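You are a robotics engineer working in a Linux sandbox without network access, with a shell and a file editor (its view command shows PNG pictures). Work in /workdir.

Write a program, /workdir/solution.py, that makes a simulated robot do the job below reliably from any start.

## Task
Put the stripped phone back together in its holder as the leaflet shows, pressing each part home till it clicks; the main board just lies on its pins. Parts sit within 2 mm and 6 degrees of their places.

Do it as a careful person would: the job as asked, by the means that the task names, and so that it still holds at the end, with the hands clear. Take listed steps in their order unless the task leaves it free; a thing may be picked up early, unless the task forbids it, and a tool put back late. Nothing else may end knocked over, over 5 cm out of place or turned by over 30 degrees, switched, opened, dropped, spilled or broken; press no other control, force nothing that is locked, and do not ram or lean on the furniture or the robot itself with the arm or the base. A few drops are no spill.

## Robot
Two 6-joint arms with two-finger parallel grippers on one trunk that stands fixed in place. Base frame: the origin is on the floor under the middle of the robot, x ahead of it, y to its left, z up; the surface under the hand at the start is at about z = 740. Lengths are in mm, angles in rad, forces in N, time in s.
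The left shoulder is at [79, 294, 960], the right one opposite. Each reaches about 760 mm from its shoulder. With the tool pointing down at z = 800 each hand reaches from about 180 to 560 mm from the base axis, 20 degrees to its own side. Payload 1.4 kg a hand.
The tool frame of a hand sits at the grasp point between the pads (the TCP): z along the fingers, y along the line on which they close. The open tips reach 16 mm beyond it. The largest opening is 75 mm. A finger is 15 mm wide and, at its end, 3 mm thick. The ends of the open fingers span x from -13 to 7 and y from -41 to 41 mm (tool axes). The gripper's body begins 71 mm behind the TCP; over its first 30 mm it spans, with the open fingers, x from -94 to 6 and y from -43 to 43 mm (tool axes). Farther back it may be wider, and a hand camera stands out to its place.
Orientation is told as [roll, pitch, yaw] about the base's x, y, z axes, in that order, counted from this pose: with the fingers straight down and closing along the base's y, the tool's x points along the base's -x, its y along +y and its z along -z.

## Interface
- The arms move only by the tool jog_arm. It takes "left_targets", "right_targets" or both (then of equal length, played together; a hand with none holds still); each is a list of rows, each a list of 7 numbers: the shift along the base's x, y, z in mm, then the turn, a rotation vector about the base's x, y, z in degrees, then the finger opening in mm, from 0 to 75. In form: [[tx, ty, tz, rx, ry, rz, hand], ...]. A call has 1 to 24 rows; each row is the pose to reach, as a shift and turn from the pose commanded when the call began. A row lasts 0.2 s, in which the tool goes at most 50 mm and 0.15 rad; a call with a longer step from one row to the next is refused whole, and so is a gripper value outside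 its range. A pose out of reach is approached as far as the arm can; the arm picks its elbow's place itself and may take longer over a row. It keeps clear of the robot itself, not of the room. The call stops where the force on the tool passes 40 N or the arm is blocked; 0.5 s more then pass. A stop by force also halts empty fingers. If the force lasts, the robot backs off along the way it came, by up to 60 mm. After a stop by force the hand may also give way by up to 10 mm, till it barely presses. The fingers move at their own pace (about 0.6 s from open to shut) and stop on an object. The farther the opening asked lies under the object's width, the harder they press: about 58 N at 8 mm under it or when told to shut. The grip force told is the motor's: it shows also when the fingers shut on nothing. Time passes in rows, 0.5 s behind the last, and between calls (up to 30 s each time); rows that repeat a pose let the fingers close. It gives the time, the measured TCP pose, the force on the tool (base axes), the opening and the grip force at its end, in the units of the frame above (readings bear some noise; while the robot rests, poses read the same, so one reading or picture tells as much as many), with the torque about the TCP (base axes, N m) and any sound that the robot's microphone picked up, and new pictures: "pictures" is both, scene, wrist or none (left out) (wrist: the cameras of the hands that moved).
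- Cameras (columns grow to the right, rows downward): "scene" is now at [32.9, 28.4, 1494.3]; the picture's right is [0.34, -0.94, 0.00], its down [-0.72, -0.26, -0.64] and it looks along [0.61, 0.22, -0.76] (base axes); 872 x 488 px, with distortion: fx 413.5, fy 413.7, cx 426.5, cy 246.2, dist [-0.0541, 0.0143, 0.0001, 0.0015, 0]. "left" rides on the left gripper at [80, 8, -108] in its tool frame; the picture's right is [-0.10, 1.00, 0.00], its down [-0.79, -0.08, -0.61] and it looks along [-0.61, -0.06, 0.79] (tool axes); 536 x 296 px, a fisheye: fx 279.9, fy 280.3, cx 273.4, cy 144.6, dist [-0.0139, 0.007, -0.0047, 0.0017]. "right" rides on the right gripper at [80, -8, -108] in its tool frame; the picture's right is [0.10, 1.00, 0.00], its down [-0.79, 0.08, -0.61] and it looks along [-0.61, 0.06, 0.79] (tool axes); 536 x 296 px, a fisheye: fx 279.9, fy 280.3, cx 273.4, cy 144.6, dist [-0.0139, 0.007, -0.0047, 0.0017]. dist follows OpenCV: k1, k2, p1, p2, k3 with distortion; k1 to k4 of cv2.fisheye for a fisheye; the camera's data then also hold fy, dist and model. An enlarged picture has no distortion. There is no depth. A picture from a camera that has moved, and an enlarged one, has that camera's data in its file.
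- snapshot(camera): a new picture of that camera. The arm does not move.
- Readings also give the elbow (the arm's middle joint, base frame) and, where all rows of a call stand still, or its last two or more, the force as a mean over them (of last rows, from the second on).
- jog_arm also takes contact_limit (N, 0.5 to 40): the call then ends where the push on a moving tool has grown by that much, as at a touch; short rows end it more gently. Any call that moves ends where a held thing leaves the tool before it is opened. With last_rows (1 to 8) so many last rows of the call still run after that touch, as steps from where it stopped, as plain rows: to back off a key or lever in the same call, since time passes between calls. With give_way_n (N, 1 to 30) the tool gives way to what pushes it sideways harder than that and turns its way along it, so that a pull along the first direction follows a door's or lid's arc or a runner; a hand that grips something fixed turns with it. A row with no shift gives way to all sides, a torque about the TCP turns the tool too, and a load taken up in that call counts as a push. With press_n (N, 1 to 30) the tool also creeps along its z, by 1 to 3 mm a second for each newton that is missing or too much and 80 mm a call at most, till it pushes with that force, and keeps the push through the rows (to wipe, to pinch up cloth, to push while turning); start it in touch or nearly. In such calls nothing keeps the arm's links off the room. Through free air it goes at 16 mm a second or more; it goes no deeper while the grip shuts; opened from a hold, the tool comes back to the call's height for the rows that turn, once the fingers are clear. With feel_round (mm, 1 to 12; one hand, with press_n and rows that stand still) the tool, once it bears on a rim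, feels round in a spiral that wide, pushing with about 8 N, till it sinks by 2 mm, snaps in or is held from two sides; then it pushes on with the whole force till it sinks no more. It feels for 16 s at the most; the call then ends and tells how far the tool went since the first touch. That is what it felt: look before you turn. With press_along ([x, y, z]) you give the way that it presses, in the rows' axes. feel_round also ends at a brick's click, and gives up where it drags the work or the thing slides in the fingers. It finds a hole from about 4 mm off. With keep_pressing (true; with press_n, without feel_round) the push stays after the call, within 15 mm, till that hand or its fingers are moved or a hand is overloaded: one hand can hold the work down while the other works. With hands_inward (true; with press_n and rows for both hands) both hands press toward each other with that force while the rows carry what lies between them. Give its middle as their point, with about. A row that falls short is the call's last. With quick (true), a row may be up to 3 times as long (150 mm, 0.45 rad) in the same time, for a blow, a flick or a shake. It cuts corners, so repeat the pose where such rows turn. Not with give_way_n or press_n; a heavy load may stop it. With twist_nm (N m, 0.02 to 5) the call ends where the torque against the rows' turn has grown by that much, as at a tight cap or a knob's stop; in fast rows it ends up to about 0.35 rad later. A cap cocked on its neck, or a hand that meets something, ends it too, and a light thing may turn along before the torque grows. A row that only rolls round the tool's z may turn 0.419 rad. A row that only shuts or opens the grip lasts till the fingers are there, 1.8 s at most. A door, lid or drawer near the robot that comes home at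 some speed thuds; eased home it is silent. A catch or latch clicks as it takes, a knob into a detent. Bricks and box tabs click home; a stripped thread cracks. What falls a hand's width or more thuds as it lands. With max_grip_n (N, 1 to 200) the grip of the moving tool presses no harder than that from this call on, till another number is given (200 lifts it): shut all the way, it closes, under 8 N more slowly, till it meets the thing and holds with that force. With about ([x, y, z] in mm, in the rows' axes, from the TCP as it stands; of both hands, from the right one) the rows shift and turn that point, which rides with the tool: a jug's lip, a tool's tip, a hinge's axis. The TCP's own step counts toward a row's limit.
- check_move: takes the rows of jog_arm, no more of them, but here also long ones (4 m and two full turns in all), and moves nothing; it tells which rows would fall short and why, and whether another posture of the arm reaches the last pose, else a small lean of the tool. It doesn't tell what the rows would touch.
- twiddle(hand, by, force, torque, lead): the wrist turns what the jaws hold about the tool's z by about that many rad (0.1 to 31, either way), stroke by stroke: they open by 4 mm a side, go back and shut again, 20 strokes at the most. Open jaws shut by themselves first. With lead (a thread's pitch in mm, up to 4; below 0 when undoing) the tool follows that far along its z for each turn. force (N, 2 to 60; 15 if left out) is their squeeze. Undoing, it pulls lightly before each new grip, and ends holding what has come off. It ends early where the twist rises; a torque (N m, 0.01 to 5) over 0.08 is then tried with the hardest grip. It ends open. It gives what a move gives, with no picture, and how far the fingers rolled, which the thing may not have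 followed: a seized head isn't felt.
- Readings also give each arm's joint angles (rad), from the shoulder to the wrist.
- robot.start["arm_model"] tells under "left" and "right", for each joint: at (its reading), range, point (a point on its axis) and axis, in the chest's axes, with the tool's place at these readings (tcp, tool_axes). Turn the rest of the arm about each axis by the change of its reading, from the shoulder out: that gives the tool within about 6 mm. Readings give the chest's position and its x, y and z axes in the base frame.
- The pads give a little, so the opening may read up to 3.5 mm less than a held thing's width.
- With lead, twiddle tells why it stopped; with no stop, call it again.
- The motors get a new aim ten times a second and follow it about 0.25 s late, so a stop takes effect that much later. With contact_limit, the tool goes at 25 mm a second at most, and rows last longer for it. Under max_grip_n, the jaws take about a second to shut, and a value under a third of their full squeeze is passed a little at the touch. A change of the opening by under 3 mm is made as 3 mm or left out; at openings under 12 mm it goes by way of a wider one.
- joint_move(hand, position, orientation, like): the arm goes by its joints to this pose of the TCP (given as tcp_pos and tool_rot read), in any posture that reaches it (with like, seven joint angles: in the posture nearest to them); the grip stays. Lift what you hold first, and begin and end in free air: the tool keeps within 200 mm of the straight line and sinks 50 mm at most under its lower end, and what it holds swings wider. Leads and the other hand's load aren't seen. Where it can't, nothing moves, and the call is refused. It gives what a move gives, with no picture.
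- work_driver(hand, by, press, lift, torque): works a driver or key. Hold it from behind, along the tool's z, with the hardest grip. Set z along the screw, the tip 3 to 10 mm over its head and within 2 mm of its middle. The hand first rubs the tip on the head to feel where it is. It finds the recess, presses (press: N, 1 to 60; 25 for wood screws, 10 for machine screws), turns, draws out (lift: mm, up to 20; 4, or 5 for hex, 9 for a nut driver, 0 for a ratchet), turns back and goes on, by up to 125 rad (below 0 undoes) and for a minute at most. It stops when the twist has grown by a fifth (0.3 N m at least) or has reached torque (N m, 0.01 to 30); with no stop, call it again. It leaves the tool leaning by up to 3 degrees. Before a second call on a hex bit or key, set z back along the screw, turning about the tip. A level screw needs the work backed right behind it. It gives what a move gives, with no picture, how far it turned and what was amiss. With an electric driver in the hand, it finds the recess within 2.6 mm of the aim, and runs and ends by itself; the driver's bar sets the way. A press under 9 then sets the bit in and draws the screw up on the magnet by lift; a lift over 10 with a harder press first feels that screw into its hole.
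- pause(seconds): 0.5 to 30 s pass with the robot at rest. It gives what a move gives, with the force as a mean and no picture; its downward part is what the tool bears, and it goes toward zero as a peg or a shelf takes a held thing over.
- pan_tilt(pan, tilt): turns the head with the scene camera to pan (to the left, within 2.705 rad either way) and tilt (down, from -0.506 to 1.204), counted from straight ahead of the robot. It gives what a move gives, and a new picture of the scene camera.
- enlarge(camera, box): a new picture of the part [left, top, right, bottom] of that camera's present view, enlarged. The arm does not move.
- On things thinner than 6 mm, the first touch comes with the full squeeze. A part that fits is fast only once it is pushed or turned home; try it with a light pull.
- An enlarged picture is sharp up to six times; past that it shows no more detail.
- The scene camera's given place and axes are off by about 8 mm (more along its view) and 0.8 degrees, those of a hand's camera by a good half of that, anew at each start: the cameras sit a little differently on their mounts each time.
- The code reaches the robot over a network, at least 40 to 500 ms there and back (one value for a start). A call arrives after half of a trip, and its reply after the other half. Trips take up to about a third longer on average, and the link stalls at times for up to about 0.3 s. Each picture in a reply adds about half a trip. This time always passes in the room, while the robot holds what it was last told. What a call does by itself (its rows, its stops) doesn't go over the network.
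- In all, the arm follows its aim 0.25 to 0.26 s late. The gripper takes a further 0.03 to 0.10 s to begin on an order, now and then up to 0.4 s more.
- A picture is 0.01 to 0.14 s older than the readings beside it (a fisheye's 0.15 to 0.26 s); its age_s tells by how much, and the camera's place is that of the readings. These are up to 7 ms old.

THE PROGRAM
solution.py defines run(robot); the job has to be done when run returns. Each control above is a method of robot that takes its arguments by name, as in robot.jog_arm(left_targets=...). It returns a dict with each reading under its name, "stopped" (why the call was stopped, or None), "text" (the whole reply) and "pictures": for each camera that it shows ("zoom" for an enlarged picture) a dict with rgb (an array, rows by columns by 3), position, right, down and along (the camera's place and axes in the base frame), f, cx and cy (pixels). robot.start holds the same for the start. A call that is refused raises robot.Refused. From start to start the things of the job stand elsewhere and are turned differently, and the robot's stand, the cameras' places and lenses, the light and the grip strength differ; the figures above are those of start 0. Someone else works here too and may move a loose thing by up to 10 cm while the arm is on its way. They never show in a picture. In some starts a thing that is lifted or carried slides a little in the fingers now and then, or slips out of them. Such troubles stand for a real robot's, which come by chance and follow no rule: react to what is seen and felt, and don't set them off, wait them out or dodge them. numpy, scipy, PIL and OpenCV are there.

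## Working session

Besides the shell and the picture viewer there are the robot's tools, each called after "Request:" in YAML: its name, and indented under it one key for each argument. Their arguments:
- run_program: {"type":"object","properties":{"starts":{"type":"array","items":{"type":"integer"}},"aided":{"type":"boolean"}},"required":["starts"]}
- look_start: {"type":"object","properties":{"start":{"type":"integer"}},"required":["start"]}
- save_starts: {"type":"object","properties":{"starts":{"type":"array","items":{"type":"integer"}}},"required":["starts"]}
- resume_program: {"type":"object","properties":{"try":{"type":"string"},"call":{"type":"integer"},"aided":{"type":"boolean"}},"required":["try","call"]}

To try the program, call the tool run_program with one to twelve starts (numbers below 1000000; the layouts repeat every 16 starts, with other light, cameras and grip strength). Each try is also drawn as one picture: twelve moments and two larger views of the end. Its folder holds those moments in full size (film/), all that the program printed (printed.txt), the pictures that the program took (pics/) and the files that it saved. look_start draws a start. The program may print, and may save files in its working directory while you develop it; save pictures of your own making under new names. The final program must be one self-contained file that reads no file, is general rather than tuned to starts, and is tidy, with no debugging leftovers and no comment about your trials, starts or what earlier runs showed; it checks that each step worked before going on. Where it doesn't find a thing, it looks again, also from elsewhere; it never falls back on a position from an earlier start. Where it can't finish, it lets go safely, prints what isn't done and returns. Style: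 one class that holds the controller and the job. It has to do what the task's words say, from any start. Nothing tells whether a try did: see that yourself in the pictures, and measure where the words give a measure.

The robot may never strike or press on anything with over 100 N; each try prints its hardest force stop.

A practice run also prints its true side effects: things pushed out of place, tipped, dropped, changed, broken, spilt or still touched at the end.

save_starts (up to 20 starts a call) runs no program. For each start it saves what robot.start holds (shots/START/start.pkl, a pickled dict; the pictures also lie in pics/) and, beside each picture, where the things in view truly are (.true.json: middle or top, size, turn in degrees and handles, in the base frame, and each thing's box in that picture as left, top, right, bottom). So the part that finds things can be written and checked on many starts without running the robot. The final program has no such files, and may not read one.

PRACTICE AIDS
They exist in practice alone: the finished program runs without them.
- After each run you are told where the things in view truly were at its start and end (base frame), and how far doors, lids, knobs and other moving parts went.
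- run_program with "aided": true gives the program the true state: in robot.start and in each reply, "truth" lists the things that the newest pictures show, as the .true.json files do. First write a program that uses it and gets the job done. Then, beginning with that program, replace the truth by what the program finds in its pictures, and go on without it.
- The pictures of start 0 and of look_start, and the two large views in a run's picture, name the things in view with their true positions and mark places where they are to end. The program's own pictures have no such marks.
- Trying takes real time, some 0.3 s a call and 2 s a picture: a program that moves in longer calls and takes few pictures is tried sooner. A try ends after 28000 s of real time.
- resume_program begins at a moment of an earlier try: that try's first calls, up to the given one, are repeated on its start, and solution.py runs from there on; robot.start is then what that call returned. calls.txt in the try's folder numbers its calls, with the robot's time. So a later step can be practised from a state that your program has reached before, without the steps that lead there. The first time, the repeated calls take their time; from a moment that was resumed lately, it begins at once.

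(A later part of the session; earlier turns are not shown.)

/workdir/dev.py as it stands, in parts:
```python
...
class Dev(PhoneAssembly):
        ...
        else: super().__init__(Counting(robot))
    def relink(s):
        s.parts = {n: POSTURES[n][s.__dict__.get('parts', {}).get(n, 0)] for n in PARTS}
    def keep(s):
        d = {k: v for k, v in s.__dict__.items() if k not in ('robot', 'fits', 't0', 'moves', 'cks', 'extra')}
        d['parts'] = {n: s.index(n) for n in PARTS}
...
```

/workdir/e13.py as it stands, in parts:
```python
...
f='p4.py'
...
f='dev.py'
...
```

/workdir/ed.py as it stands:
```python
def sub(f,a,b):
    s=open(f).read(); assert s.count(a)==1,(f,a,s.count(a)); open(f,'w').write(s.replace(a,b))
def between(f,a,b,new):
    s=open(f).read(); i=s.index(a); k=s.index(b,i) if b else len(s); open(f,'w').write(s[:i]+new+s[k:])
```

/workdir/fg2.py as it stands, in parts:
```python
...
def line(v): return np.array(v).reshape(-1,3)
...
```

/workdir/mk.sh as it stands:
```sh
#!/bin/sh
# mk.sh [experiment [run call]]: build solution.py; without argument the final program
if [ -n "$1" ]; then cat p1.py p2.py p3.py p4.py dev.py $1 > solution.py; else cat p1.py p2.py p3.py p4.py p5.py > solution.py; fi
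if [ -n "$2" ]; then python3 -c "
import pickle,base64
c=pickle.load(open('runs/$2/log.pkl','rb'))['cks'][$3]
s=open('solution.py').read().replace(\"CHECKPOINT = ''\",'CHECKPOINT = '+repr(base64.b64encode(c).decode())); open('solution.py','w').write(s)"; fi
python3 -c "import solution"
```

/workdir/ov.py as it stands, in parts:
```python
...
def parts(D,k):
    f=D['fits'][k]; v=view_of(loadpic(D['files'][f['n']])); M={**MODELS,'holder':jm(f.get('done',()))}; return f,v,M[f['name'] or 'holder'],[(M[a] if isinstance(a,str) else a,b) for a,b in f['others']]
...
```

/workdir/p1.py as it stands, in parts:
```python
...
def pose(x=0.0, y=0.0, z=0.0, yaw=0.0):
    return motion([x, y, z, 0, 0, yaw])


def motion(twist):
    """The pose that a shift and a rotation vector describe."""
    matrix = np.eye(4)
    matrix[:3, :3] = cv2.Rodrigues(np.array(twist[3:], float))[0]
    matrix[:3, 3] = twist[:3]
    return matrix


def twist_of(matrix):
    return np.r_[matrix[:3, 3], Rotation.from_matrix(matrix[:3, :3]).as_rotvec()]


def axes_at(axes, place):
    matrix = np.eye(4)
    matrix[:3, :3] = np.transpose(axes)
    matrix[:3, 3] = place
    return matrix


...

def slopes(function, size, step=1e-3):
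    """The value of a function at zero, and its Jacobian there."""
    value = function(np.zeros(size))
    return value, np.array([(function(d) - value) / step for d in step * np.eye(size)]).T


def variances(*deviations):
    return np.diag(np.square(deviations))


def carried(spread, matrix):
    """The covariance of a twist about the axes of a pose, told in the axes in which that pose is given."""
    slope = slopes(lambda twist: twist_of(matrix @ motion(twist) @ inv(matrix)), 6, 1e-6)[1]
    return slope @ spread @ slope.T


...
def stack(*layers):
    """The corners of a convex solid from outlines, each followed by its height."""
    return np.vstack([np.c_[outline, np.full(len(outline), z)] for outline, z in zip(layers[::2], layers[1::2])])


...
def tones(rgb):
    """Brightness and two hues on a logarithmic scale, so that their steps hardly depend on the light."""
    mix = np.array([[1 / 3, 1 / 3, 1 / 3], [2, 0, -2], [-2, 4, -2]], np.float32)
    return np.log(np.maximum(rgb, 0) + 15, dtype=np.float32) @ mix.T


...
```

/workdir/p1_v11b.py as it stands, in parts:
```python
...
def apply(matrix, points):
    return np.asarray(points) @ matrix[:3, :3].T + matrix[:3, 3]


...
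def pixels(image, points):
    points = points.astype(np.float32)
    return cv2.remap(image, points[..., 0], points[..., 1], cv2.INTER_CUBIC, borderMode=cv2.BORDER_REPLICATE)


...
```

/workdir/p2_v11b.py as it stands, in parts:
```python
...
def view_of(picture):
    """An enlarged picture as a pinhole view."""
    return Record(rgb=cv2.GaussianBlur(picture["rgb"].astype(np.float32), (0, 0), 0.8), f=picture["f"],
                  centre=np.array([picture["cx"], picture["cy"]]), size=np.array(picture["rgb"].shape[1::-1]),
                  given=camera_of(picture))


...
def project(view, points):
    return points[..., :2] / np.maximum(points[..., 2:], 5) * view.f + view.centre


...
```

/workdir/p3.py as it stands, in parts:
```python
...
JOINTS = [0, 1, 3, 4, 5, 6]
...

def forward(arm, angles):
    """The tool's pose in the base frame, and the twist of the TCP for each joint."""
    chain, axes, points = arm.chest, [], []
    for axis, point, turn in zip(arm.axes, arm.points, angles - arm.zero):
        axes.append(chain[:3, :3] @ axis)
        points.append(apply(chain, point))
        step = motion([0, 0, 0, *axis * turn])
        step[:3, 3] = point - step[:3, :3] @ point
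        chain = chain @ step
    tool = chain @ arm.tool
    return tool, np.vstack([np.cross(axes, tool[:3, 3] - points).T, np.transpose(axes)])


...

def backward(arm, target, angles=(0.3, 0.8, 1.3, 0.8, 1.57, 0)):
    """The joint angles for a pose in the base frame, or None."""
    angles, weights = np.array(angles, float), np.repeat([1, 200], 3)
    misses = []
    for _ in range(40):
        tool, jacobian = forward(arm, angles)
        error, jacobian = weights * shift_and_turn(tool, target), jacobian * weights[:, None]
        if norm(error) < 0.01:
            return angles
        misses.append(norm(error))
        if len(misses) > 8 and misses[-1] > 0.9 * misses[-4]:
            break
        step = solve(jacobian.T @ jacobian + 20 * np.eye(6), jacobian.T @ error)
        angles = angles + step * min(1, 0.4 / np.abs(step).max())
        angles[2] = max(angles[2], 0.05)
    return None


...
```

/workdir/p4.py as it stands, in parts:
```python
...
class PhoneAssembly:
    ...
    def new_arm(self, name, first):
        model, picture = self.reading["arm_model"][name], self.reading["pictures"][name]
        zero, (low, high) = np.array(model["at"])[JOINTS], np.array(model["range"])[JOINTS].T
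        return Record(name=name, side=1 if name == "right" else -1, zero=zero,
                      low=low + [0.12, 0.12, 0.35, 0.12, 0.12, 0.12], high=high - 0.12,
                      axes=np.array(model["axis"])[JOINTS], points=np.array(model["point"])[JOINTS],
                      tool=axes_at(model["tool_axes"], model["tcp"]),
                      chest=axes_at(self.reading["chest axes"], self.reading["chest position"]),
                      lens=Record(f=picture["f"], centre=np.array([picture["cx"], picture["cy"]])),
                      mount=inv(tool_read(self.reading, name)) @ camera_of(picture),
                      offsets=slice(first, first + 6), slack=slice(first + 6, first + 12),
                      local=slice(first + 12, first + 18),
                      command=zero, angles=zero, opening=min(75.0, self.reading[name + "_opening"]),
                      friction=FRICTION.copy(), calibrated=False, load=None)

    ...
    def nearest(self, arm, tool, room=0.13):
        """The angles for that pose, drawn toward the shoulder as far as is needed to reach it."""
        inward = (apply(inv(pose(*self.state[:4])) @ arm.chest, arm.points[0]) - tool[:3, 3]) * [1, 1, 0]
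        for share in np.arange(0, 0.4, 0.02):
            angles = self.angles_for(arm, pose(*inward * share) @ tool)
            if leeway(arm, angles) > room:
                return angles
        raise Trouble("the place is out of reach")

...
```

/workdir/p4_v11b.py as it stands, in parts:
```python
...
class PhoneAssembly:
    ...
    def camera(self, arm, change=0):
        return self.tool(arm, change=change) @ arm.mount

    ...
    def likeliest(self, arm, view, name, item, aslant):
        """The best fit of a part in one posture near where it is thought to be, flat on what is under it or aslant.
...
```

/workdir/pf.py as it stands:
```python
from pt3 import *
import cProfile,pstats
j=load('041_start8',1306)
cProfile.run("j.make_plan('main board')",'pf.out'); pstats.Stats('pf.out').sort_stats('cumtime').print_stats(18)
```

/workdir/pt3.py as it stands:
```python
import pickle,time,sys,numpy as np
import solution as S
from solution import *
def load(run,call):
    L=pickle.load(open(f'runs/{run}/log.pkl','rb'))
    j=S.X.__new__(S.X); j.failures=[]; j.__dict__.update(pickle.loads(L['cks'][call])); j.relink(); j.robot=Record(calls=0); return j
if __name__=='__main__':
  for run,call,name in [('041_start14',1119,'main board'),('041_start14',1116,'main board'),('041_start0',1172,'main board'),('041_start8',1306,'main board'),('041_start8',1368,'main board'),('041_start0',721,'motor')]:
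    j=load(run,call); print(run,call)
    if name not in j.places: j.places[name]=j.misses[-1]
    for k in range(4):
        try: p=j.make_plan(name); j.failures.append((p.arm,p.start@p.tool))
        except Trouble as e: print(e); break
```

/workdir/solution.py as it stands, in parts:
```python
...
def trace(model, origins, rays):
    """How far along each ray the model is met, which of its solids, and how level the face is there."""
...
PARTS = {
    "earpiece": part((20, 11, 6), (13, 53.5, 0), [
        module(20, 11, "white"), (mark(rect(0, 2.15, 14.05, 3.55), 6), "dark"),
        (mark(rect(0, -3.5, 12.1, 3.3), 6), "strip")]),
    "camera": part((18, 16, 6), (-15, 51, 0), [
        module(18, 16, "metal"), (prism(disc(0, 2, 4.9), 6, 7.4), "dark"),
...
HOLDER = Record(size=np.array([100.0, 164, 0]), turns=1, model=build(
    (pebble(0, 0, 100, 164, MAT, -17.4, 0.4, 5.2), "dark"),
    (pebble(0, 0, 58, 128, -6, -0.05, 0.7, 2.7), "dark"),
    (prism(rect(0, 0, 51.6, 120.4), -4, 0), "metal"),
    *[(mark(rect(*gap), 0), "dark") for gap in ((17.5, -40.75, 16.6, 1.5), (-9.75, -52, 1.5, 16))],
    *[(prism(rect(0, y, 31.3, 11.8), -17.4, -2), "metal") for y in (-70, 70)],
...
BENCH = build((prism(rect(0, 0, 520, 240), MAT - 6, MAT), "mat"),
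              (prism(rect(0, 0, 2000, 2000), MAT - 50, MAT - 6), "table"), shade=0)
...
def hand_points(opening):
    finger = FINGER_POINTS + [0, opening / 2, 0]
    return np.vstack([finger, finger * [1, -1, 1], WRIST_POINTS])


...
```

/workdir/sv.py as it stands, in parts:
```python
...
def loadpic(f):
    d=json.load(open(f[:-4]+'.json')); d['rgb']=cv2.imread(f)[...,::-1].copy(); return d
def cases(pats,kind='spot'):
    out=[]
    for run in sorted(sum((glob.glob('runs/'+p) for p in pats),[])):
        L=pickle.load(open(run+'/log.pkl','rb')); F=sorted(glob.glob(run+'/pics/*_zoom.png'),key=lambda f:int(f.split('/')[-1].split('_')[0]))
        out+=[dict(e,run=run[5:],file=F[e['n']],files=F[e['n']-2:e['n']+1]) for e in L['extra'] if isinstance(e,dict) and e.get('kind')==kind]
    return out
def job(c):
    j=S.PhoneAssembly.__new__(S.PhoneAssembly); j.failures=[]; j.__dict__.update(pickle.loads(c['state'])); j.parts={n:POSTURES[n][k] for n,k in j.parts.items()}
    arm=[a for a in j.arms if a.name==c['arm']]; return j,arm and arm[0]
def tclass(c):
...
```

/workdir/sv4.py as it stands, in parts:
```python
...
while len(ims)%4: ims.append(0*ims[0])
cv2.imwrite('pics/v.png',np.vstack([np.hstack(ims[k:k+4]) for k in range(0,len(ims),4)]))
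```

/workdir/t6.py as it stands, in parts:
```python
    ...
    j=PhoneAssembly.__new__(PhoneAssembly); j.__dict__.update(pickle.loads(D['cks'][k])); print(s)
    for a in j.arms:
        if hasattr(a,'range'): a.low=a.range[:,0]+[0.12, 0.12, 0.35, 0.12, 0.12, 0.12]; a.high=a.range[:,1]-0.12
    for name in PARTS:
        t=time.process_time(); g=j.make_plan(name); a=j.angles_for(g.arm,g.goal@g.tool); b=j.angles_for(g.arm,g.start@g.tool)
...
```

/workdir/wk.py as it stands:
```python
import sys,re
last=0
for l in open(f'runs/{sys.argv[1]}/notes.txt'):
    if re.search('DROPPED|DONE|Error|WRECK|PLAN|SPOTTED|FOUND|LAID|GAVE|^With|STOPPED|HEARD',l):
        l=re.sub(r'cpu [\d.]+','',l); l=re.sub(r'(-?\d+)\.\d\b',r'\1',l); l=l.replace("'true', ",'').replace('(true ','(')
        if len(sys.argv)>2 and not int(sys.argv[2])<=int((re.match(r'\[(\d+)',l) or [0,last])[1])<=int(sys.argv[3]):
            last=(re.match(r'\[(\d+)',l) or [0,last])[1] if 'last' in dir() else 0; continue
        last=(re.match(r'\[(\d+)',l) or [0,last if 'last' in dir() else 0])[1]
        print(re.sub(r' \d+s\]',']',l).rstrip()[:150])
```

```bash
cd /workdir && python3 - <<'E'
from ed import *
sub('p1.py',"    return np.r_[matrix[:3, 3], Rotation.from_matrix(matrix[:3, :3]).as_rotvec()]","    return np.append(matrix[:3, 3], cv2.Rodrigues(matrix[:3, :3])[0])")
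sub('p1.py',"@ inv(matrix)), 6, 1e-6)[1]","@ inv(matrix)), 6)[1]")
sub('p1.py','''def slopes(function, size, step=1e-3):''','''def slopes(function, size, step=1e-3):''')
between('p3.py','def forward(','def backward(','''def screw(axis, point):
    """The generator of turns about a line."""
    cross = np.cross(np.eye(3), axis / norm(axis))
    return np.vstack([np.c_[cross, -cross @ point], np.zeros(4)])


def forward(arm, angles):
    """The tool's pose in the base frame, and the twist of the TCP for each joint."""
    turns = (angles - arm.zero)[:, None, None]
    steps = np.eye(4) + np.sin(turns) * arm.screws + (1 - np.cos(turns)) * arm.screws @ arm.screws
    chain = np.array(list(itertools.accumulate(steps, np.matmul, initial=arm.chest)))
    tool, screws = chain[-1] @ arm.tool, chain[1:] @ arm.screws @ inv(chain[1:])
    return tool, np.hstack([screws[:, :3] @ tool[:, 3], screws[:, [2, 0, 1], [1, 2, 0]]]).T


def shift_and_turn(start, end):
    return np.append(end[:3, 3] - start[:3, 3], twist_of(end @ inv(start))[3:])


''')
sub('p4.py','''        return Record(name=name, side=1 if name == "right" else -1, zero=zero,''','''        screws = np.array([screw(*line) for line in np.stack([model["axis"], model["point"]], 1)[JOINTS]])
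        return Record(name=name, side=1 if name == "right" else -1, zero=zero, screws=screws,''')
sub('p4.py','''                      axes=np.array(model["axis"])[JOINTS], points=np.array(model["point"])[JOINTS],
                      tool=axes_at(model["tool_axes"], model["tcp"]),''','''                      shoulder=model["point"][0], tool=axes_at(model["tool_axes"], model["tcp"]),''')
sub('p4.py','arm.points[0]','arm.shoulder')
sub('dev.py','''    def relink(s):
''','''    def relink(s):
        for a in s.arms:
            if not hasattr(a, 'screws'): a.screws = np.array([screw(*l) for l in zip(a.axes, a.points)]); a.shoulder = a.points[0]
''')
sub('sv.py','''    arm=[a for a''','''    for a in j.arms:
        if not hasattr(a, 'screws'): a.screws = np.array([screw(*l) for l in zip(a.axes, a.points)]); a.shoulder = a.points[0]
    arm=[a for a''')
E
cp solution.py old_sol.py; ./mk.sh x9.py; export OMP_NUM_THREADS=1; python3 - <<'E'
from pt3 import *
import old_sol as O
j=load('041_start8',1306); a=j.arms[0]; print(1-norm(a.axes,axis=1))
q=np.array([.3,.8,1.3,.8,1.5,.2]); A=forward(a,q); B=O.forward(a,q); print(np.abs(A[0]-B[0]).max(),np.abs(A[1]-B[1]).max())
import timeit
print(timeit.timeit(lambda:forward(a,q),number=1000),timeit.timeit(lambda:O.forward(a,q),number=1000))
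m=pose(1,2,3,.3)@motion([5,1,30,.4,.2,.1]); v=variances(.25,.6,.6,.04,.02,.01); print(np.abs(carried(v,m)-O.carried(v,m)).max())
for t in (np.pi,np.pi-1e-6,np.pi-1e-4,1e-6,2e-5,1e-3): print(twist_of(pose(yaw=t))[5]-t)
E
python3 pf.py | head -30
```

```text
[ 0. -0. -0. -0. -0.  0.]
0.005793832005224431 0.020432015503729417
0.03654984799504746 0.1300265520112589
0.0007195600138838326
0.0
1.7682566522125853e-10
2.62456723021387e-13
-1e-06
8.277370251079472e-13
-7.831409132297296e-15
[0 2580s] PLAN main board right 90 -6 0.73 posture 1  from [160.6 -12.1 -24.9 18.1 12.0 -110.3] to [158.3 -39.7 -30.5 0.0 0.0 0.0] cpu 7.64
Sat Dec 26 05:21:22 2026    pf.out

         4799423 function calls (4787357 primitive calls) in 7.660 seconds

   Ordered by: cumulative time
   List reduced from 169 to 18 due to restriction <18>

   ncalls  tottime  percall  cumtime  percall filename:lineno(function)
        1    0.000    0.000    7.660    7.660 {built-in method builtins.exec}
        1    0.000    0.000    7.660    7.660 <string>:1(<module>)
        1    0.000    0.000    7.660    7.660 /workdir/solution.py:1705(make_plan)
        1    0.001    0.001    7.660    7.660 /workdir/solution.py:1418(make_plan)
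     2826    0.025    0.000    6.661    0.002 /workdir/solution.py:1368(strain)
      536    0.024    0.000    5.597    0.010 /workdir/solution.py:1384(best_way)
28027/15961    0.015    0.000    5.466    0.000 {built-in method builtins.min}
     2826    0.032    0.000    3.591    0.001 /workdir/solution.py:806(angles_for)
       29    0.000    0.000    3.571    0.123 /workdir/solution.py:1428(onward)
      493    0.001    0.000    3.569    0.007 /workdir/solution.py:1429(<genexpr>)
     2826    0.377    0.000    3.460    0.001 /workdir/solution.py:630(backward)
     1065    0.004    0.000    2.983    0.003 /workdir/solution.py:845(clearance)
    15975    0.027    0.000    2.962    0.000 /workdir/solution.py:846(<genexpr>)
    14910    0.819    0.000    2.608    0.000 /workdir/solution.py:169(gap)
    25606    1.960    0.000    1.960    0.000 {method 'reduceat' of 'numpy.ufunc' objects}
    27185    0.824    0.000    1.428    0.000 /workdir/solution.py:617(forward)
    27185    0.110    0.000    0.968    0.000 /workdir/solution.py:626(shift_and_turn)
       17    0.010    0.001    0.904    0.053 /workdir/solution.py:1400(ways_over)
```

```bash
cd /workdir && export OMP_NUM_THREADS=1; python3 - <<'E'
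from solution import *
import timeit
def gap2(model, points):
    beyond = model.planes[:, :3] @ points.T.astype(np.float32) + model.planes[:, 3:]
    return np.maximum.reduceat(beyond, model.firsts).min()
def gap3(model, points):
    beyond = model.planes[:, :3] @ points.T.astype(np.float32) + model.planes[:, 3:]
    return min(b.max(0).min() for b in np.split(beyond, model.firsts[1:]))
def trace2(model, origins, rays):
    toward = model.planes[:, :3] @ rays.T.astype(np.float32)
    toward[np.abs(toward) < 1e-9] = 1e-9
    reach = -(model.planes[:, :3] @ origins.T.astype(np.float32) + model.planes[:, 3:]) / toward
    enter = np.maximum.reduceat(np.where(toward < 0, reach, np.float32(-1e9)), model.firsts)
    leave = np.minimum.reduceat(np.where(toward > 0, reach, np.float32(1e9)), model.firsts)
    enter[(enter > leave) | (enter < 0)] = 1e6
    depth = enter.min(0)
    level = model.planes[np.abs(reach - depth).argmin(0), 2] if model.shade else np.ones(len(rays))
    return depth, enter.argmin(0), level
p=hand_points(30)
for m in (HOLDER.model,PARTS['battery'].model,BENCH):
    print(len(m.planes),len(p),[round(timeit.timeit(lambda:f(m,p),number=200)*5,3) for f in (gap,gap2,gap3)])
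    o=np.array([[0,-100,150.]]); r=np.random.randn(1600,3)*.2+[0,.6,-.8]
    print('   ',[round(timeit.timeit(lambda:f(m,o,r),number=50)*20,3) for f in (trace,trace2)])
E
```

```text
414 720 [1.792, 0.901, 0.309]
    [6.717, 6.891]
56 720 [0.088, 0.091, 0.036]
    [0.683, 0.683]
12 720 [0.041, 0.039, 0.016]
    [0.272, 0.219]
```

```bash
cd /workdir && export OMP_NUM_THREADS=1; python3 - <<'E'
from solution import *
import timeit
def greatest(model, values):
    return np.array([values[a:b].max(0) for a,b in zip(model.firsts,[*model.firsts[1:],None])])
def trace2(model, origins, rays):
    toward = model.planes[:, :3] @ rays.T.astype(np.float32)
    toward[np.abs(toward) < 1e-9] = 1e-9
    reach = -(model.planes[:, :3] @ origins.T.astype(np.float32) + model.planes[:, 3:]) / toward
    far = np.copysign(np.float32(1e9), toward)
    enter = greatest(model, np.minimum(reach, -far))
    leave = -greatest(model, -np.maximum(reach, -far))
    enter[(enter > leave) | (enter < 0)] = 1e6
    depth = enter.min(0)
    level = model.planes[np.abs(reach - depth).argmin(0), 2] if model.shade else np.ones(len(rays))
    return depth, enter.argmin(0), level
for m in (HOLDER.model,PARTS['battery'].model,PARTS['back cover'].model,BENCH):
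  for n in (150,1600):
    o=np.array([[0,-100,150.]]); r=np.random.randn(n,3)*.2+[0,.6,-.8]
    a,b=trace(m,o,r),trace2(m,o,r)
    print(n,[round(timeit.timeit(lambda:f(m,o,r),number=50)*20,3) for f in (trace,trace2)],np.abs(a[0]-b[0]).max(),(a[1]!=b[1]).mean(),(a[2]!=b[2]).mean())
E
```

```text
150 [0.446, 0.318] 0.0 0.0 0.0
1600 [6.218, 4.939] 0.0 0.0 0.0
150 [0.08, 0.063] 0.0 0.0 0.0
1600 [0.661, 0.35] 0.0 0.0 0.0
150 [0.167, 0.127] 0.0 0.0 0.0
1600 [1.629, 0.76] 0.0 0.0 0.0
150 [0.044, 0.033] 0.0 0.0 0.0
1600 [0.271, 0.073] 0.0 0.0 0.0
```

```bash
cd /workdir && python3 - <<'E'
from ed import *
between('p1.py','def trace(','def tones(','''def per_solid(model, values):
    """From a row for each plane of a model, the greatest values of each solid."""
    return np.array([values[first:end].max(0) for first, end in zip(model.firsts, [*model.firsts[1:], None])])


def heights(model, points):
    """How far each point is outside each plane of a model."""
    return model.planes[:, :3] @ points.T.astype(np.float32) + model.planes[:, 3:]


def trace(model, origins, rays):
    """How far along each ray the model is met, which of its solids, and how level the face is there."""
    toward = model.planes[:, :3] @ rays.T.astype(np.float32)
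    toward[np.abs(toward) < 1e-9] = 1e-9
    reach, far = -heights(model, origins) / toward, np.copysign(np.float32(1e9), -toward)
    enter, leave = per_solid(model, np.minimum(reach, far)), -per_solid(model, -np.maximum(reach, far))
    enter[(enter > leave) | (enter < 0)] = 1e6
    depth = enter.min(0)
    level = model.planes[np.abs(reach - depth).argmin(0), 2] if model.shade else np.ones(len(rays))
    return depth, enter.argmin(0), level


def gap(model, points):
    """About how far the nearest of the points is outside the model."""
    return float(per_solid(model, heights(model, points)).min())


''')
E
./mk.sh x9.py; export OMP_NUM_THREADS=1; python3 pf.py | head -16; python3 - <<'E'
import pickle,numpy as np
from numpy.linalg import norm
R=pickle.load(open('sv8.pkl','rb'))
for name in ['main board','shield','battery','back cover']:
    for lab,f in (('right',lambda r:norm(r['err'][:2])<12 and abs(r['tilt']-r['T'])<15),('near',lambda r:norm(r['err'][:2])<20 and not(norm(r['err'][:2])<12 and abs(r['tilt']-r['T'])<15)),('phantom',lambda r:norm(r['err'][:2])>=20)):
        Q=[r for r in R if r['name']==name and f(r)]
        print(name,lab,len(Q),' '.join(f"{r['share']*100:.0f}/{r['count']}/{r['e']*100:.0f}"+(f"k{r['k']}" if r['k'] else '')+(f"T{r['T']:.0f}" if lab=='near' else '') for r in sorted(Q,key=lambda r:r['share']+.5*r['e'])[::(-1 if lab=='phantom' else 1)][:22]))
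E
```

```text
[0 2580s] PLAN main board right 90 -6 0.73 posture 1  from [160.6 -12.1 -24.9 18.1 12.0 -110.3] to [158.3 -39.7 -30.5 0.0 0.0 0.0] cpu 5.13
Sat Dec 26 05:22:13 2026    pf.out

         5359792 function calls (5347726 primitive calls) in 5.127 seconds

   Ordered by: cumulative time
   List reduced from 169 to 18 due to restriction <18>

   ncalls  tottime  percall  cumtime  percall filename:lineno(function)
        1    0.000    0.000    5.127    5.127 {built-in method builtins.exec}
        1    0.000    0.000    5.127    5.127 <string>:1(<module>)
        1    0.000    0.000    5.127    5.127 /workdir/solution.py:1713(make_plan)
        1    0.001    0.001    5.126    5.126 /workdir/solution.py:1426(make_plan)
     2826    0.014    0.000    4.320    0.002 /workdir/solution.py:1376(strain)
      536    0.014    0.000    3.493    0.007 /workdir/solution.py:1392(best_way)
28027/15961    0.011    0.000    3.200    0.000 {built-in method builtins.min}
main board right 60 54/69/28k1 59/59/22k1 59/46/37k1 62/65/32k1 71/35/17 67/79/27k1 79/120/27 82/96/26 82/96/29 83/96/27 84/58/29 86/101/28 86/44/29 87/94/29 85/89/33 89/74/34 94/146/25 86/124/41 87/83/42 100/101/17 88/56/43k1 92/149/36
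main board near 4 43/86/19k1T33 61/99/25k4T33 60/86/30k2T33 76/45/11T0
main board phantom 20 59/93/13 76/59/-34k1 66/68/-34k1 81/52/-70k2 84/81/-81k4 73/55/-62k1 73/45/-65k1 72/39/-66k1 80/55/-88k1 75/64/-82k1 75/63/-85k1 73/45/-91k1 58/65/-63k1 73/63/-97k1 62/69/-91k1 65/84/-102k1 67/69/-114k1 61/80/-133 64/55/-146k4 44/70/-127k4
shield right 16 80/84/35k1 85/84/26 100/45/0k1 96/54/10 89/46/42 92/51/42k4 94/66/40 92/65/44k1 92/85/47k1 93/60/48 98/56/42 100/71/63 100/54/66 100/68/72 98/57/76 100/70/74
shield near 21 69/54/28T180 97/66/18T180 98/58/16T180 97/60/19T180 85/46/46T48 98/66/20T180 93/42/32T41 81/64/61T156 87/60/50T180 99/71/29T180 91/58/47T180 92/51/46T180 93/67/46T180 96/69/41T180 96/67/42T180 100/57/36T180 94/48/55k2T48 100/58/46T180 94/48/70k2T48 100/43/63T180 100/71/72T180
shield phantom 107 98/56/51k2 86/72/55k2 88/78/40 79/52/51k2 74/80/57 78/69/48 76/76/51k2 87/38/28k2 85/71/32 77/60/45 73/56/52 79/56/41 86/36/26k2 75/57/47 89/45/18k3 70/73/56 79/61/38k2 75/84/43 73/75/42k2 72/60/45 70/70/48 78/36/31
battery right 14 77/175/30 94/241/41 86/201/57 95/263/51 91/268/63 91/272/63 100/259/52 97/196/56 99/215/59 100/220/58 100/61/60k1 100/62/61k1 100/62/61k1 100/255/63
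battery near 0 
battery phantom 1 78/67/-33k1
back cover right 9 86/192/67 100/212/57 95/285/69 99/250/62 95/221/71 99/250/68 98/224/70 99/211/73 100/239/74
back cover near 0 
back cover phantom 0 
```

```bash
cd /workdir && cat > sh1.py <<'E'
from sv import *
R=pickle.load(open('sv8.pkl','rb')); C={(c['run'],c['call']):c for c in cases(['042*'])}
def crop(r):
    c=C[r['run'],r['call']]; j,arm=job(c); pic=loadpic(c['file']); view=view_of(pic)
    s=project(view,apply(inv(j.camera(arm)),r['p']+[0,0,2])); d=apply(inv(j.camera(arm)),r['p'])[2]; h=24*view.f/d
    M=np.array([[110/h,0,110-s[0]*110/h],[0,110/h,110-s[1]*110/h]]); im=cv2.warpAffine(pic['rgb'],M,(220,220),flags=cv2.INTER_CUBIC)
    cv2.putText(im,f"{r['run'][9:]}:{r['call']} k{r['k']} T{r['T']:.0f} s{r['share']*100:.0f} e{r['e']*100:.0f}",(2,14),0,.45,(255,0,0),1); return im
Q=[r for r in R if r['name']=='shield' and norm(r['err'][:2])<20]
Q.sort(key=lambda r:(r['T']>135,r['T']>30,r['k']))
ims=[crop(r) for r in Q]; ims+=[ims[0]*0]*(-len(ims)%8)
cv2.imwrite('pics/v.png',np.vstack([np.hstack(ims[i:i+8]) for i in range(0,len(ims),8)])[...,::-1])
E
python3 sh1.py
```

```text
(no output)
```

View /workdir/pics/v.png

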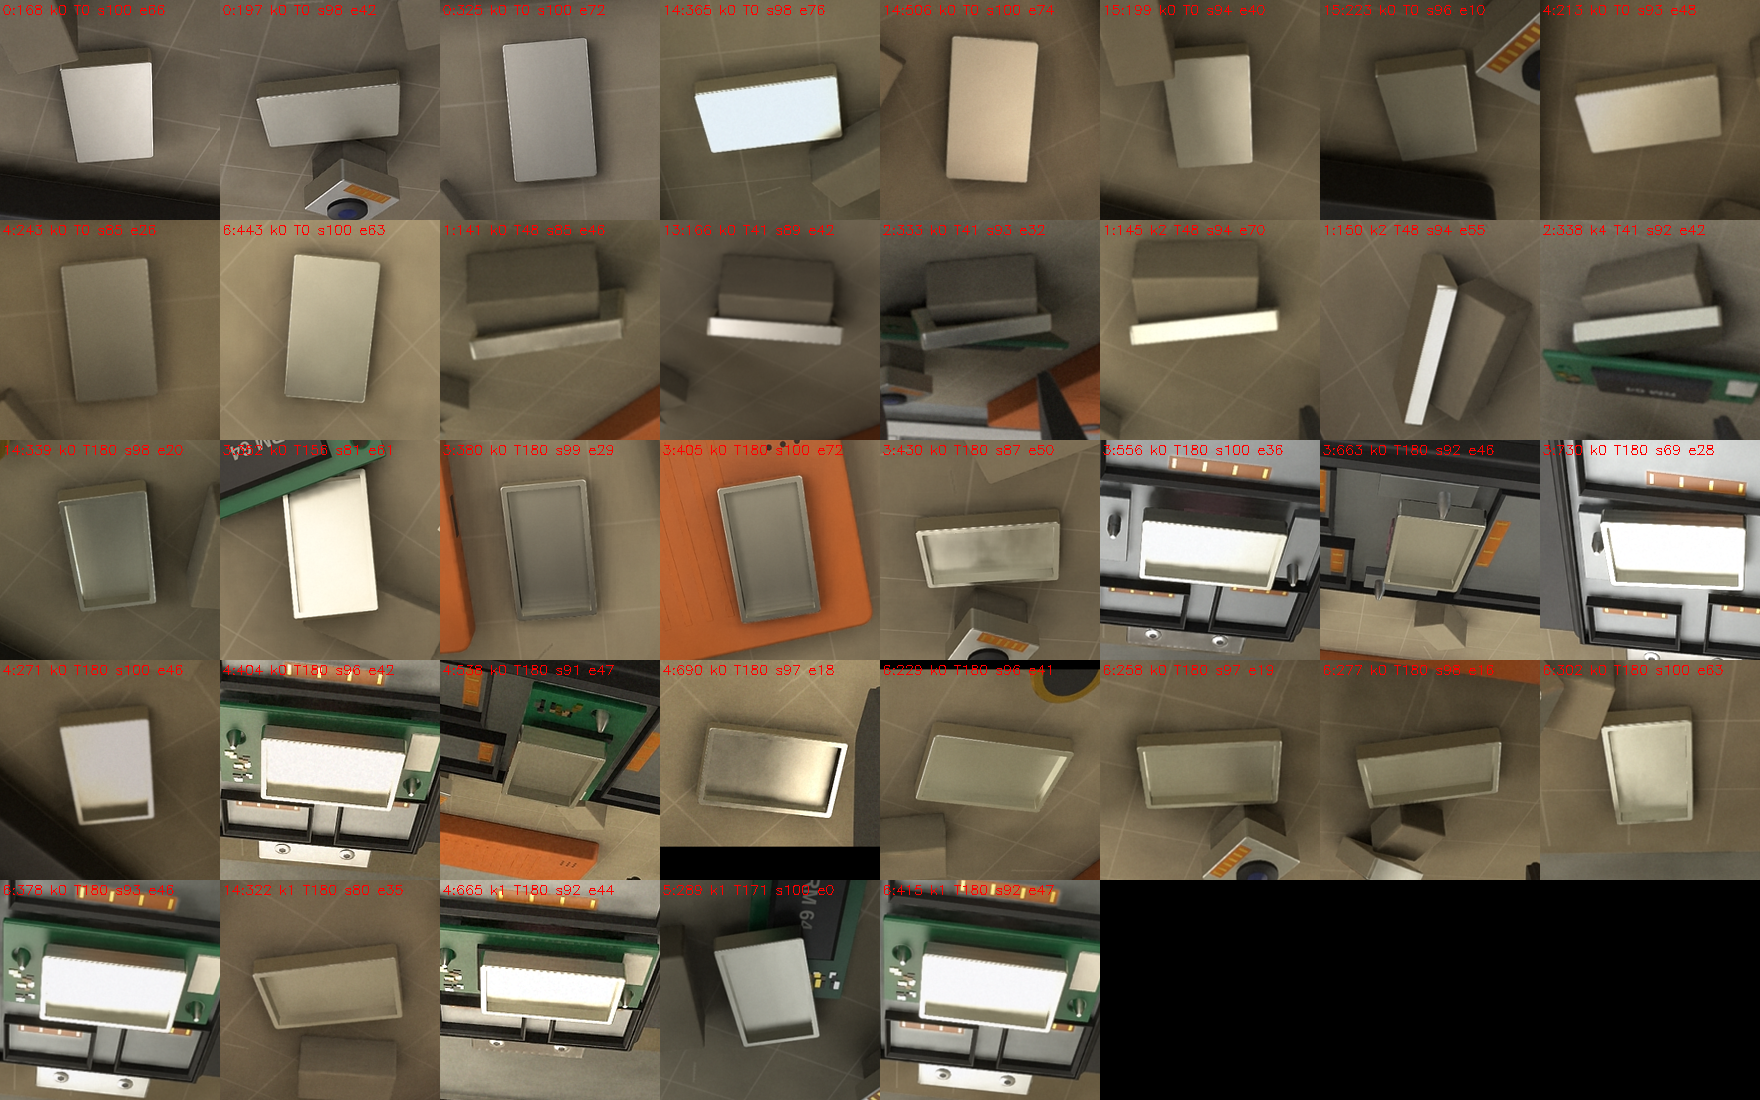

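```bash
cd /workdir && cat > sh2.py <<'E'
from sv import *
R=pickle.load(open('sv8.pkl','rb')); C={(c['run'],c['call']):c for c in cases(['042*'])}
def rim(view, item, place, a=1.0, b=6):
    steps = []
    for side in range(4):
        width, length = np.roll(item.size[:2], side)
        x, y = np.meshgrid(np.linspace(-0.3, 0.3, 15) * width, length / 2 - np.arange(a, b, 0.25))
        points = apply(place @ pose(z=item.size[2], yaw=side * np.pi / 2), np.dstack([x, y, 0 * x]))
        tone = tones(pixels(view.rgb, project(view, points)))[..., 0]
        d=np.median(tone[3:] - tone[:-3], axis=1)
        steps.append(np.abs(d-np.median(d)).max())
    return np.array(steps)
def work(r):
    c=C[r['run'],r['call']]; j,arm=job(c); view=view_of(loadpic(c['file'])); item=PARTS[r['name']]; name=r['name']
    j.parts[name]=item
    res=j.likeliest(arm,view,name,item,False); g=inv(j.camera(arm))@res.place
    return f"{name[:5]} {r['run'][9:]}:{r['call']} T{r['T']:.0f} s{res.share:.2f} {(100*rim(view,item,g)).round()}"
if __name__=='__main__':
    Q=[r for r in R if r['name'] in('shield','back cover') and norm(r['err'][:2])<20]
    Q.sort(key=lambda r:(r['name'],r['T']))
    with mp.Pool(2) as P: print(*P.map(work,Q),sep='\n')
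E
OMP_NUM_THREADS=1 python3 sh2.py; ls runs/*/log.pkl | cut -d/ -f2 | cut -d_ -f1 | uniq -c | tail -12
```

```text
back  0:534 T0 s0.98 [13.  3.  2.  3.]
back  13:672 T0 s0.95 [3. 1. 1. 2.]
back  15:452 T0 s0.75 [23.  3. 26.  1.]
back  15:489 T0 s0.45 [0. 1. 9. 1.]
back  15:493 T0 s0.41 [ 0.  1. 10.  1.]
back  6:727 T0 s0.99 [2. 1. 4. 1.]
back  6:750 T0 s0.84 [10.  2. 31.  1.]
back  6:696 T11 s0.38 [1. 3. 8. 8.]
back  0:558 T14 s0.42 [ 1. 16.  0.  1.]
shiel 0:168 T0 s0.61 [ 0.  0. 68. 55.]
shiel 0:197 T0 s0.98 [1. 1. 0. 1.]
shiel 0:325 T0 s1.00 [1. 1. 0. 1.]
shiel 14:365 T0 s0.98 [0. 0. 0. 0.]
shiel 14:506 T0 s1.00 [1. 2. 0. 1.]
shiel 15:199 T0 s0.83 [1. 1. 1. 0.]
shiel 15:223 T0 s0.96 [0. 1. 2. 2.]
shiel 4:213 T0 s0.97 [1. 1. 1. 0.]
shiel 4:243 T0 s0.85 [1. 0. 1. 1.]
shiel 6:443 T0 s1.00 [1. 1. 1. 0.]
shiel 13:166 T41 s0.68 [12. 19.  3. 10.]
shiel 2:333 T41 s0.58 [ 8.  2. 23.  6.]
shiel 2:338 T41 s0.40 [ 9.  5. 84.  2.]
shiel 1:141 T48 s0.38 [0. 1. 2. 1.]
shiel 1:145 T48 s0.42 [ 1.  1. 67.  1.]
shiel 1:150 T48 s0.37 [  5.   2. 124.   1.]
shiel 3:352 T156 s0.58 [21.  0.  1. 17.]
shiel 5:289 T171 s0.46 [61. 61.  2.  1.]
shiel 14:322 T180 s0.31 [ 1.  2.  1. 12.]
shiel 14:339 T180 s0.98 [ 5.  1. 39. 28.]
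shiel 3:380 T180 s0.99 [25. 14. 13. 14.]
shiel 3:405 T180 s0.99 [26. 11. 15. 16.]
shiel 3:430 T180 s0.87 [24.  2. 11. 44.]
shiel 3:556 T180 s0.98 [55.  9.  0.  0.]
shiel 3:663 T180 s0.94 [33.  1. 13. 19.]
shiel 3:730 T180 s0.70 [ 0. 28. 46.  0.]
shiel 4:271 T180 s1.00 [ 0.  0.  2. 62.]
shiel 4:404 T180 s0.96 [59.  1.  0.  4.]
shiel 4:538 T180 s0.91 [19. 16. 23.  3.]
shiel 4:665 T180 s0.91 [41. 11.  0.  9.]
shiel 4:690 T180 s0.97 [  1.   7.  69. 181.]
shiel 6:229 T180 s0.96 [10. 38.  1.  3.]
shiel 6:258 T180 s0.98 [27. 11.  4. 21.]
shiel 6:277 T180 s0.98 [28. 18.  1. 15.]
shiel 6:302 T180 s0.52 [79. 27.  1.  2.]
shiel 6:378 T180 s0.93 [55.  1.  0.  0.]
shiel 6:415 T180 s0.90 [55.  1.  0.  0.]
      1 029
      2 030
      2 031
      8 033
      1 034
      1 035
      8 036
      1 037
     12 038
     12 039
      4 041
     12 042
```

```bash
cd /workdir && for s in 1 2 13; do echo == $s; python3 wk.py 042_start$s | grep -n "" | awk -F: '{ $1=""; print }' | sed -n '/DROPPED main/,$p' | cut -c1-140 | awk '/shield/{f=1} f' | head -22; done
```

```text
== 1
 [136] PLAN shield left 0 34 0.80 posture 0  from [-104 6 -22 -0 0 30] to [0 28 4 0 0 0]
 [141] SPOTTED shield 0 [-118 21 -29 -12 -6 35] tilt 14 ([542, 87, 754] -50.00 48 [746, 762])
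 [141] PLAN shield left 0 34 1.36 posture 0  from [-118 21 -29 -12 -6 35] to [0 28 4 0 0 0]
 [145] SPOTTED shield 2 [-115 13 -27 -20 50 -131] tilt 42 ([542, 87, 754] -50.00 48 [746, 762])
 [145] PLAN shield right 270 -6 1.52 posture 2 LANDS 0 from [-115 13 -27 -20 50 -131] to [156 -70 -24 60 10 18]
 [150] SPOTTED shield 2 [-118 13 -36 -15 33 -136] tilt 28 ([542, 87, 754] -50.00 48 [746, 762])
 [150] PLAN shield right 90 -6 12.08 posture 2 LANDS 0 from [-118 13 -36 -15 33 -136] to [-120 -70 -24 61 0 0]
 [155] SPOTTED shield 2 [-157 17 -28 -0 -0 -90] tilt 0 ([542, 87, 754] -50.00 48 [746, 762])
 [155] PLAN shield left 90 18 0.65 posture 2 LANDS 0 from [-157 17 -28 -0 -0 -90] to [-131 -35 -24 55 -32 -54]
 [161] SPOTTED shield 2 [-161 17 -20 0 0 -89] tilt 0 ([542, 87, 754] -50.00 48 [746, 762])
 With the shield  the fingers did not take it squarely.
 [171] PLAN shield left 90 18 1.15 posture 2 LANDS 0 from [-161 17 -20 0 0 -89] to [-131 -35 -24 55 -32 -54]
 [175] SPOTTED shield 2 [-161 1 -20 0 0 -89] tilt 0 ([542, 87, 754] -50.00 48 [746, 762])
 [175] PLAN shield left 90 6 1.38 posture 2 LANDS 0 from [-161 1 -20 0 0 -89] to [-133 -32 -24 58 -21 -36]
 [180] SPOTTED shield 0 [-149 -3 -20 -0 -0 -179] tilt 0 ([542, 87, 754] -50.00 48 [746, 762])
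 [180] PLAN shield left 270 42 1.26 posture 0  from [-149 -3 -20 0 0 0] to [0 28 4 0 0 0]
 With the shield  it is not where it was.
 [189] FOUND shield 0  [-39 -67 -17 -0 -0 -90] ([542, 87, 754] -50.00 48 [746, 762])
 With the shield  it is not where it was.
 [197] FOUND shield 0  [-193 -100 -30 0 0 0] ([542, 87, 754] -50.00 48 [746, 762])
 [200] SPOTTED shield 0 [-193 -109 -30 -0 -0 -90] tilt 0 ([542, 87, 754] -50.00 48 [746, 762])
 [200] PLAN shield left 0 34 0.80 posture 0  from [-193 -109 -30 -0 -0 -90] to [0 28 4 0 0 0]
== 2
 [329] PLAN shield left 0 42 2.11 posture 0  from [-104 4 -22 0 -0 30] to [0 28 4 0 0 0]
 [333] SPOTTED shield 0 [-105 0 -16 -3 -22 -72] tilt 21 ([542, 82, 755] -70.00 41 [746, 765])
 [333] PLAN shield left 90 30 0.71 posture 0  from [-105 0 -16 -3 -22 -72] to [-80 -20 -30 0 0 -40]
 [338] SPOTTED shield 4 [-108 13 -27 -16 47 -144] tilt 38 ([542, 82, 755] -70.00 41 [746, 765])
 [338] PLAN shield right 270 -6 0.11 posture 4 LANDS 0 from [-108 13 -27 -16 47 -144] to [-140 -30 -24 -0 91 -154]
 With the shield  it is not where it was.
 [350] FOUND shield 0  [-194 -100 -30 0 0 0] ([542, 82, 755] -70.00 41 [746, 765])
 [353] SPOTTED shield 0 [-195 -101 -25 -7 6 0] tilt 10 ([542, 82, 755] -70.00 41 [746, 765])
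 [353] PLAN shield left 0 38 0.89 posture 0  from [-195 -101 -25 -7 6 0] to [0 28 4 0 0 0]
 [358] SPOTTED shield 0 [-198 -105 -30 0 0 0] tilt 0 ([542, 82, 755] -70.00 41 [746, 765])
 With the shield  the fingers did not take it squarely.
 [373] PLAN shield right 90 42 1.07 posture 0  from [-198 -105 -30 0 0 0] to [0 28 4 0 0 0]
 With the shield  it is not where it was.
 [385] FOUND shield 0  [-234 -100 -30 0 0 0] ([553, 85, 752] -76.00 180 [750, 754])
 [388] SPOTTED shield 0 [-234 -105 -25 -2 17 -0] tilt 18 ([553, 85, 752] -76.00 180 [750, 754])
 [388] PLAN shield left 270 -6 -0.11 posture 0  from [-234 -105 -25 -2 17 -0] to [-140 -80 -30 0 0 40]
 [393] SPOTTED shield 0 [-239 -106 -30 -0 -0 -179] tilt 0 ([553, 85, 752] -76.00 180 [750, 754])
 [393] PLAN shield left 0 38 0.89 posture 0  from [-239 -106 -30 0 0 0] to [0 28 4 0 0 0]
 [398] SPOTTED shield 0 [-238 -110 -27 -12 0 0] tilt 12 ([553, 85, 752] -76.00 180 [750, 754])
 With the shield  the fingers did not take it squarely.
 [411] PLAN shield left 0 38 1.39 posture 0  from [-238 -110 -27 -12 0 0] to [0 28 4 0 0 0]
 [416] SPOTTED shield 0 [-237 -105 -30 0 0 -1] tilt 0 ([553, 85, 752] -76.00 180 [750, 754])
== 13
 [159] PLAN shield right 0 30 0.79 posture 0  from [-104 6 -22 -0 -0 30] to [0 28 4 0 0 0]
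 [166] SPOTTED shield 0 [-106 8 -18 -30 -7 34] tilt 31 ([542, 85, 753] -58.00 41 [746, 761])
 [166] PLAN shield left 270 42 2.11 posture 0  from [-106 8 -18 -30 -7 34] to [0 28 4 0 0 0]
 With the shield  it is not where it was.
 [180] FOUND shield 0  [-195 -100 -30 0 0 0] ([542, 85, 753] -58.00 41 [746, 761])
 [183] SPOTTED shield 0 [-199 -102 -30 26 -6 0] tilt 27 ([542, 85, 753] -58.00 41 [746, 761])
 [183] PLAN shield left 0 -22 -0.13 posture 0  from [-199 -102 -30 26 -6 0] to [-140 -80 -30 0 0 40]
 [187] SPOTTED shield 0 [-199 -104 -30 -0 -0 -179] tilt 0 ([542, 85, 753] -58.00 41 [746, 761])
 [187] PLAN shield left 0 34 0.80 posture 0  from [-199 -104 -30 0 0 0] to [0 28 4 0 0 0]
 [191] SPOTTED shield 0 [-198 -109 -30 10 3 4] tilt 11 ([542, 85, 753] -58.00 41 [746, 761])
 With the shield  the fingers did not take it squarely.
 [204] PLAN shield right 0 30 0.71 posture 0  from [-198 -109 -30 10 3 4] to [0 28 4 0 0 0]
 [210] SPOTTED shield 0 [-197 -98 -30 0 0 -0] tilt 0 ([542, 85, 753] -58.00 41 [746, 761])
 [210] PLAN shield right 90 34 0.85 posture 0  from [-197 -98 -30 0 0 -0] to [0 28 4 0 0 0]
 [216] SPOTTED shield 0 [-197 -101 -30 0 0 180] tilt 0 ([542, 85, 753] -58.00 41 [746, 761])
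 [216] PLAN shield left 0 34 1.30 posture 0  from [-197 -101 -30 0 0 -0] to [0 28 4 0 0 0]
 [222] SPOTTED shield 0 [-198 -106 -30 -0 -0 -179] tilt 0 ([542, 85, 753] -58.00 41 [746, 761])
 [222] PLAN shield right 90 34 1.35 posture 0  from [-198 -106 -30 0 0 0] to [0 28 4 0 0 0]
 With the shield  it is not where it was.
 [234] FOUND shield 0  [-233 -100 -30 0 0 0] ([542, 85, 753] -58.00 41 [746, 761])
 [237] SPOTTED shield 0 [-239 -104 -30 0 0 -0] tilt 0 ([542, 85, 753] -58.00 41 [746, 761])
 [237] PLAN shield left 0 34 0.80 posture 0  from [-239 -104 -30 0 0 -0] to [0 28 4 0 0 0]
```

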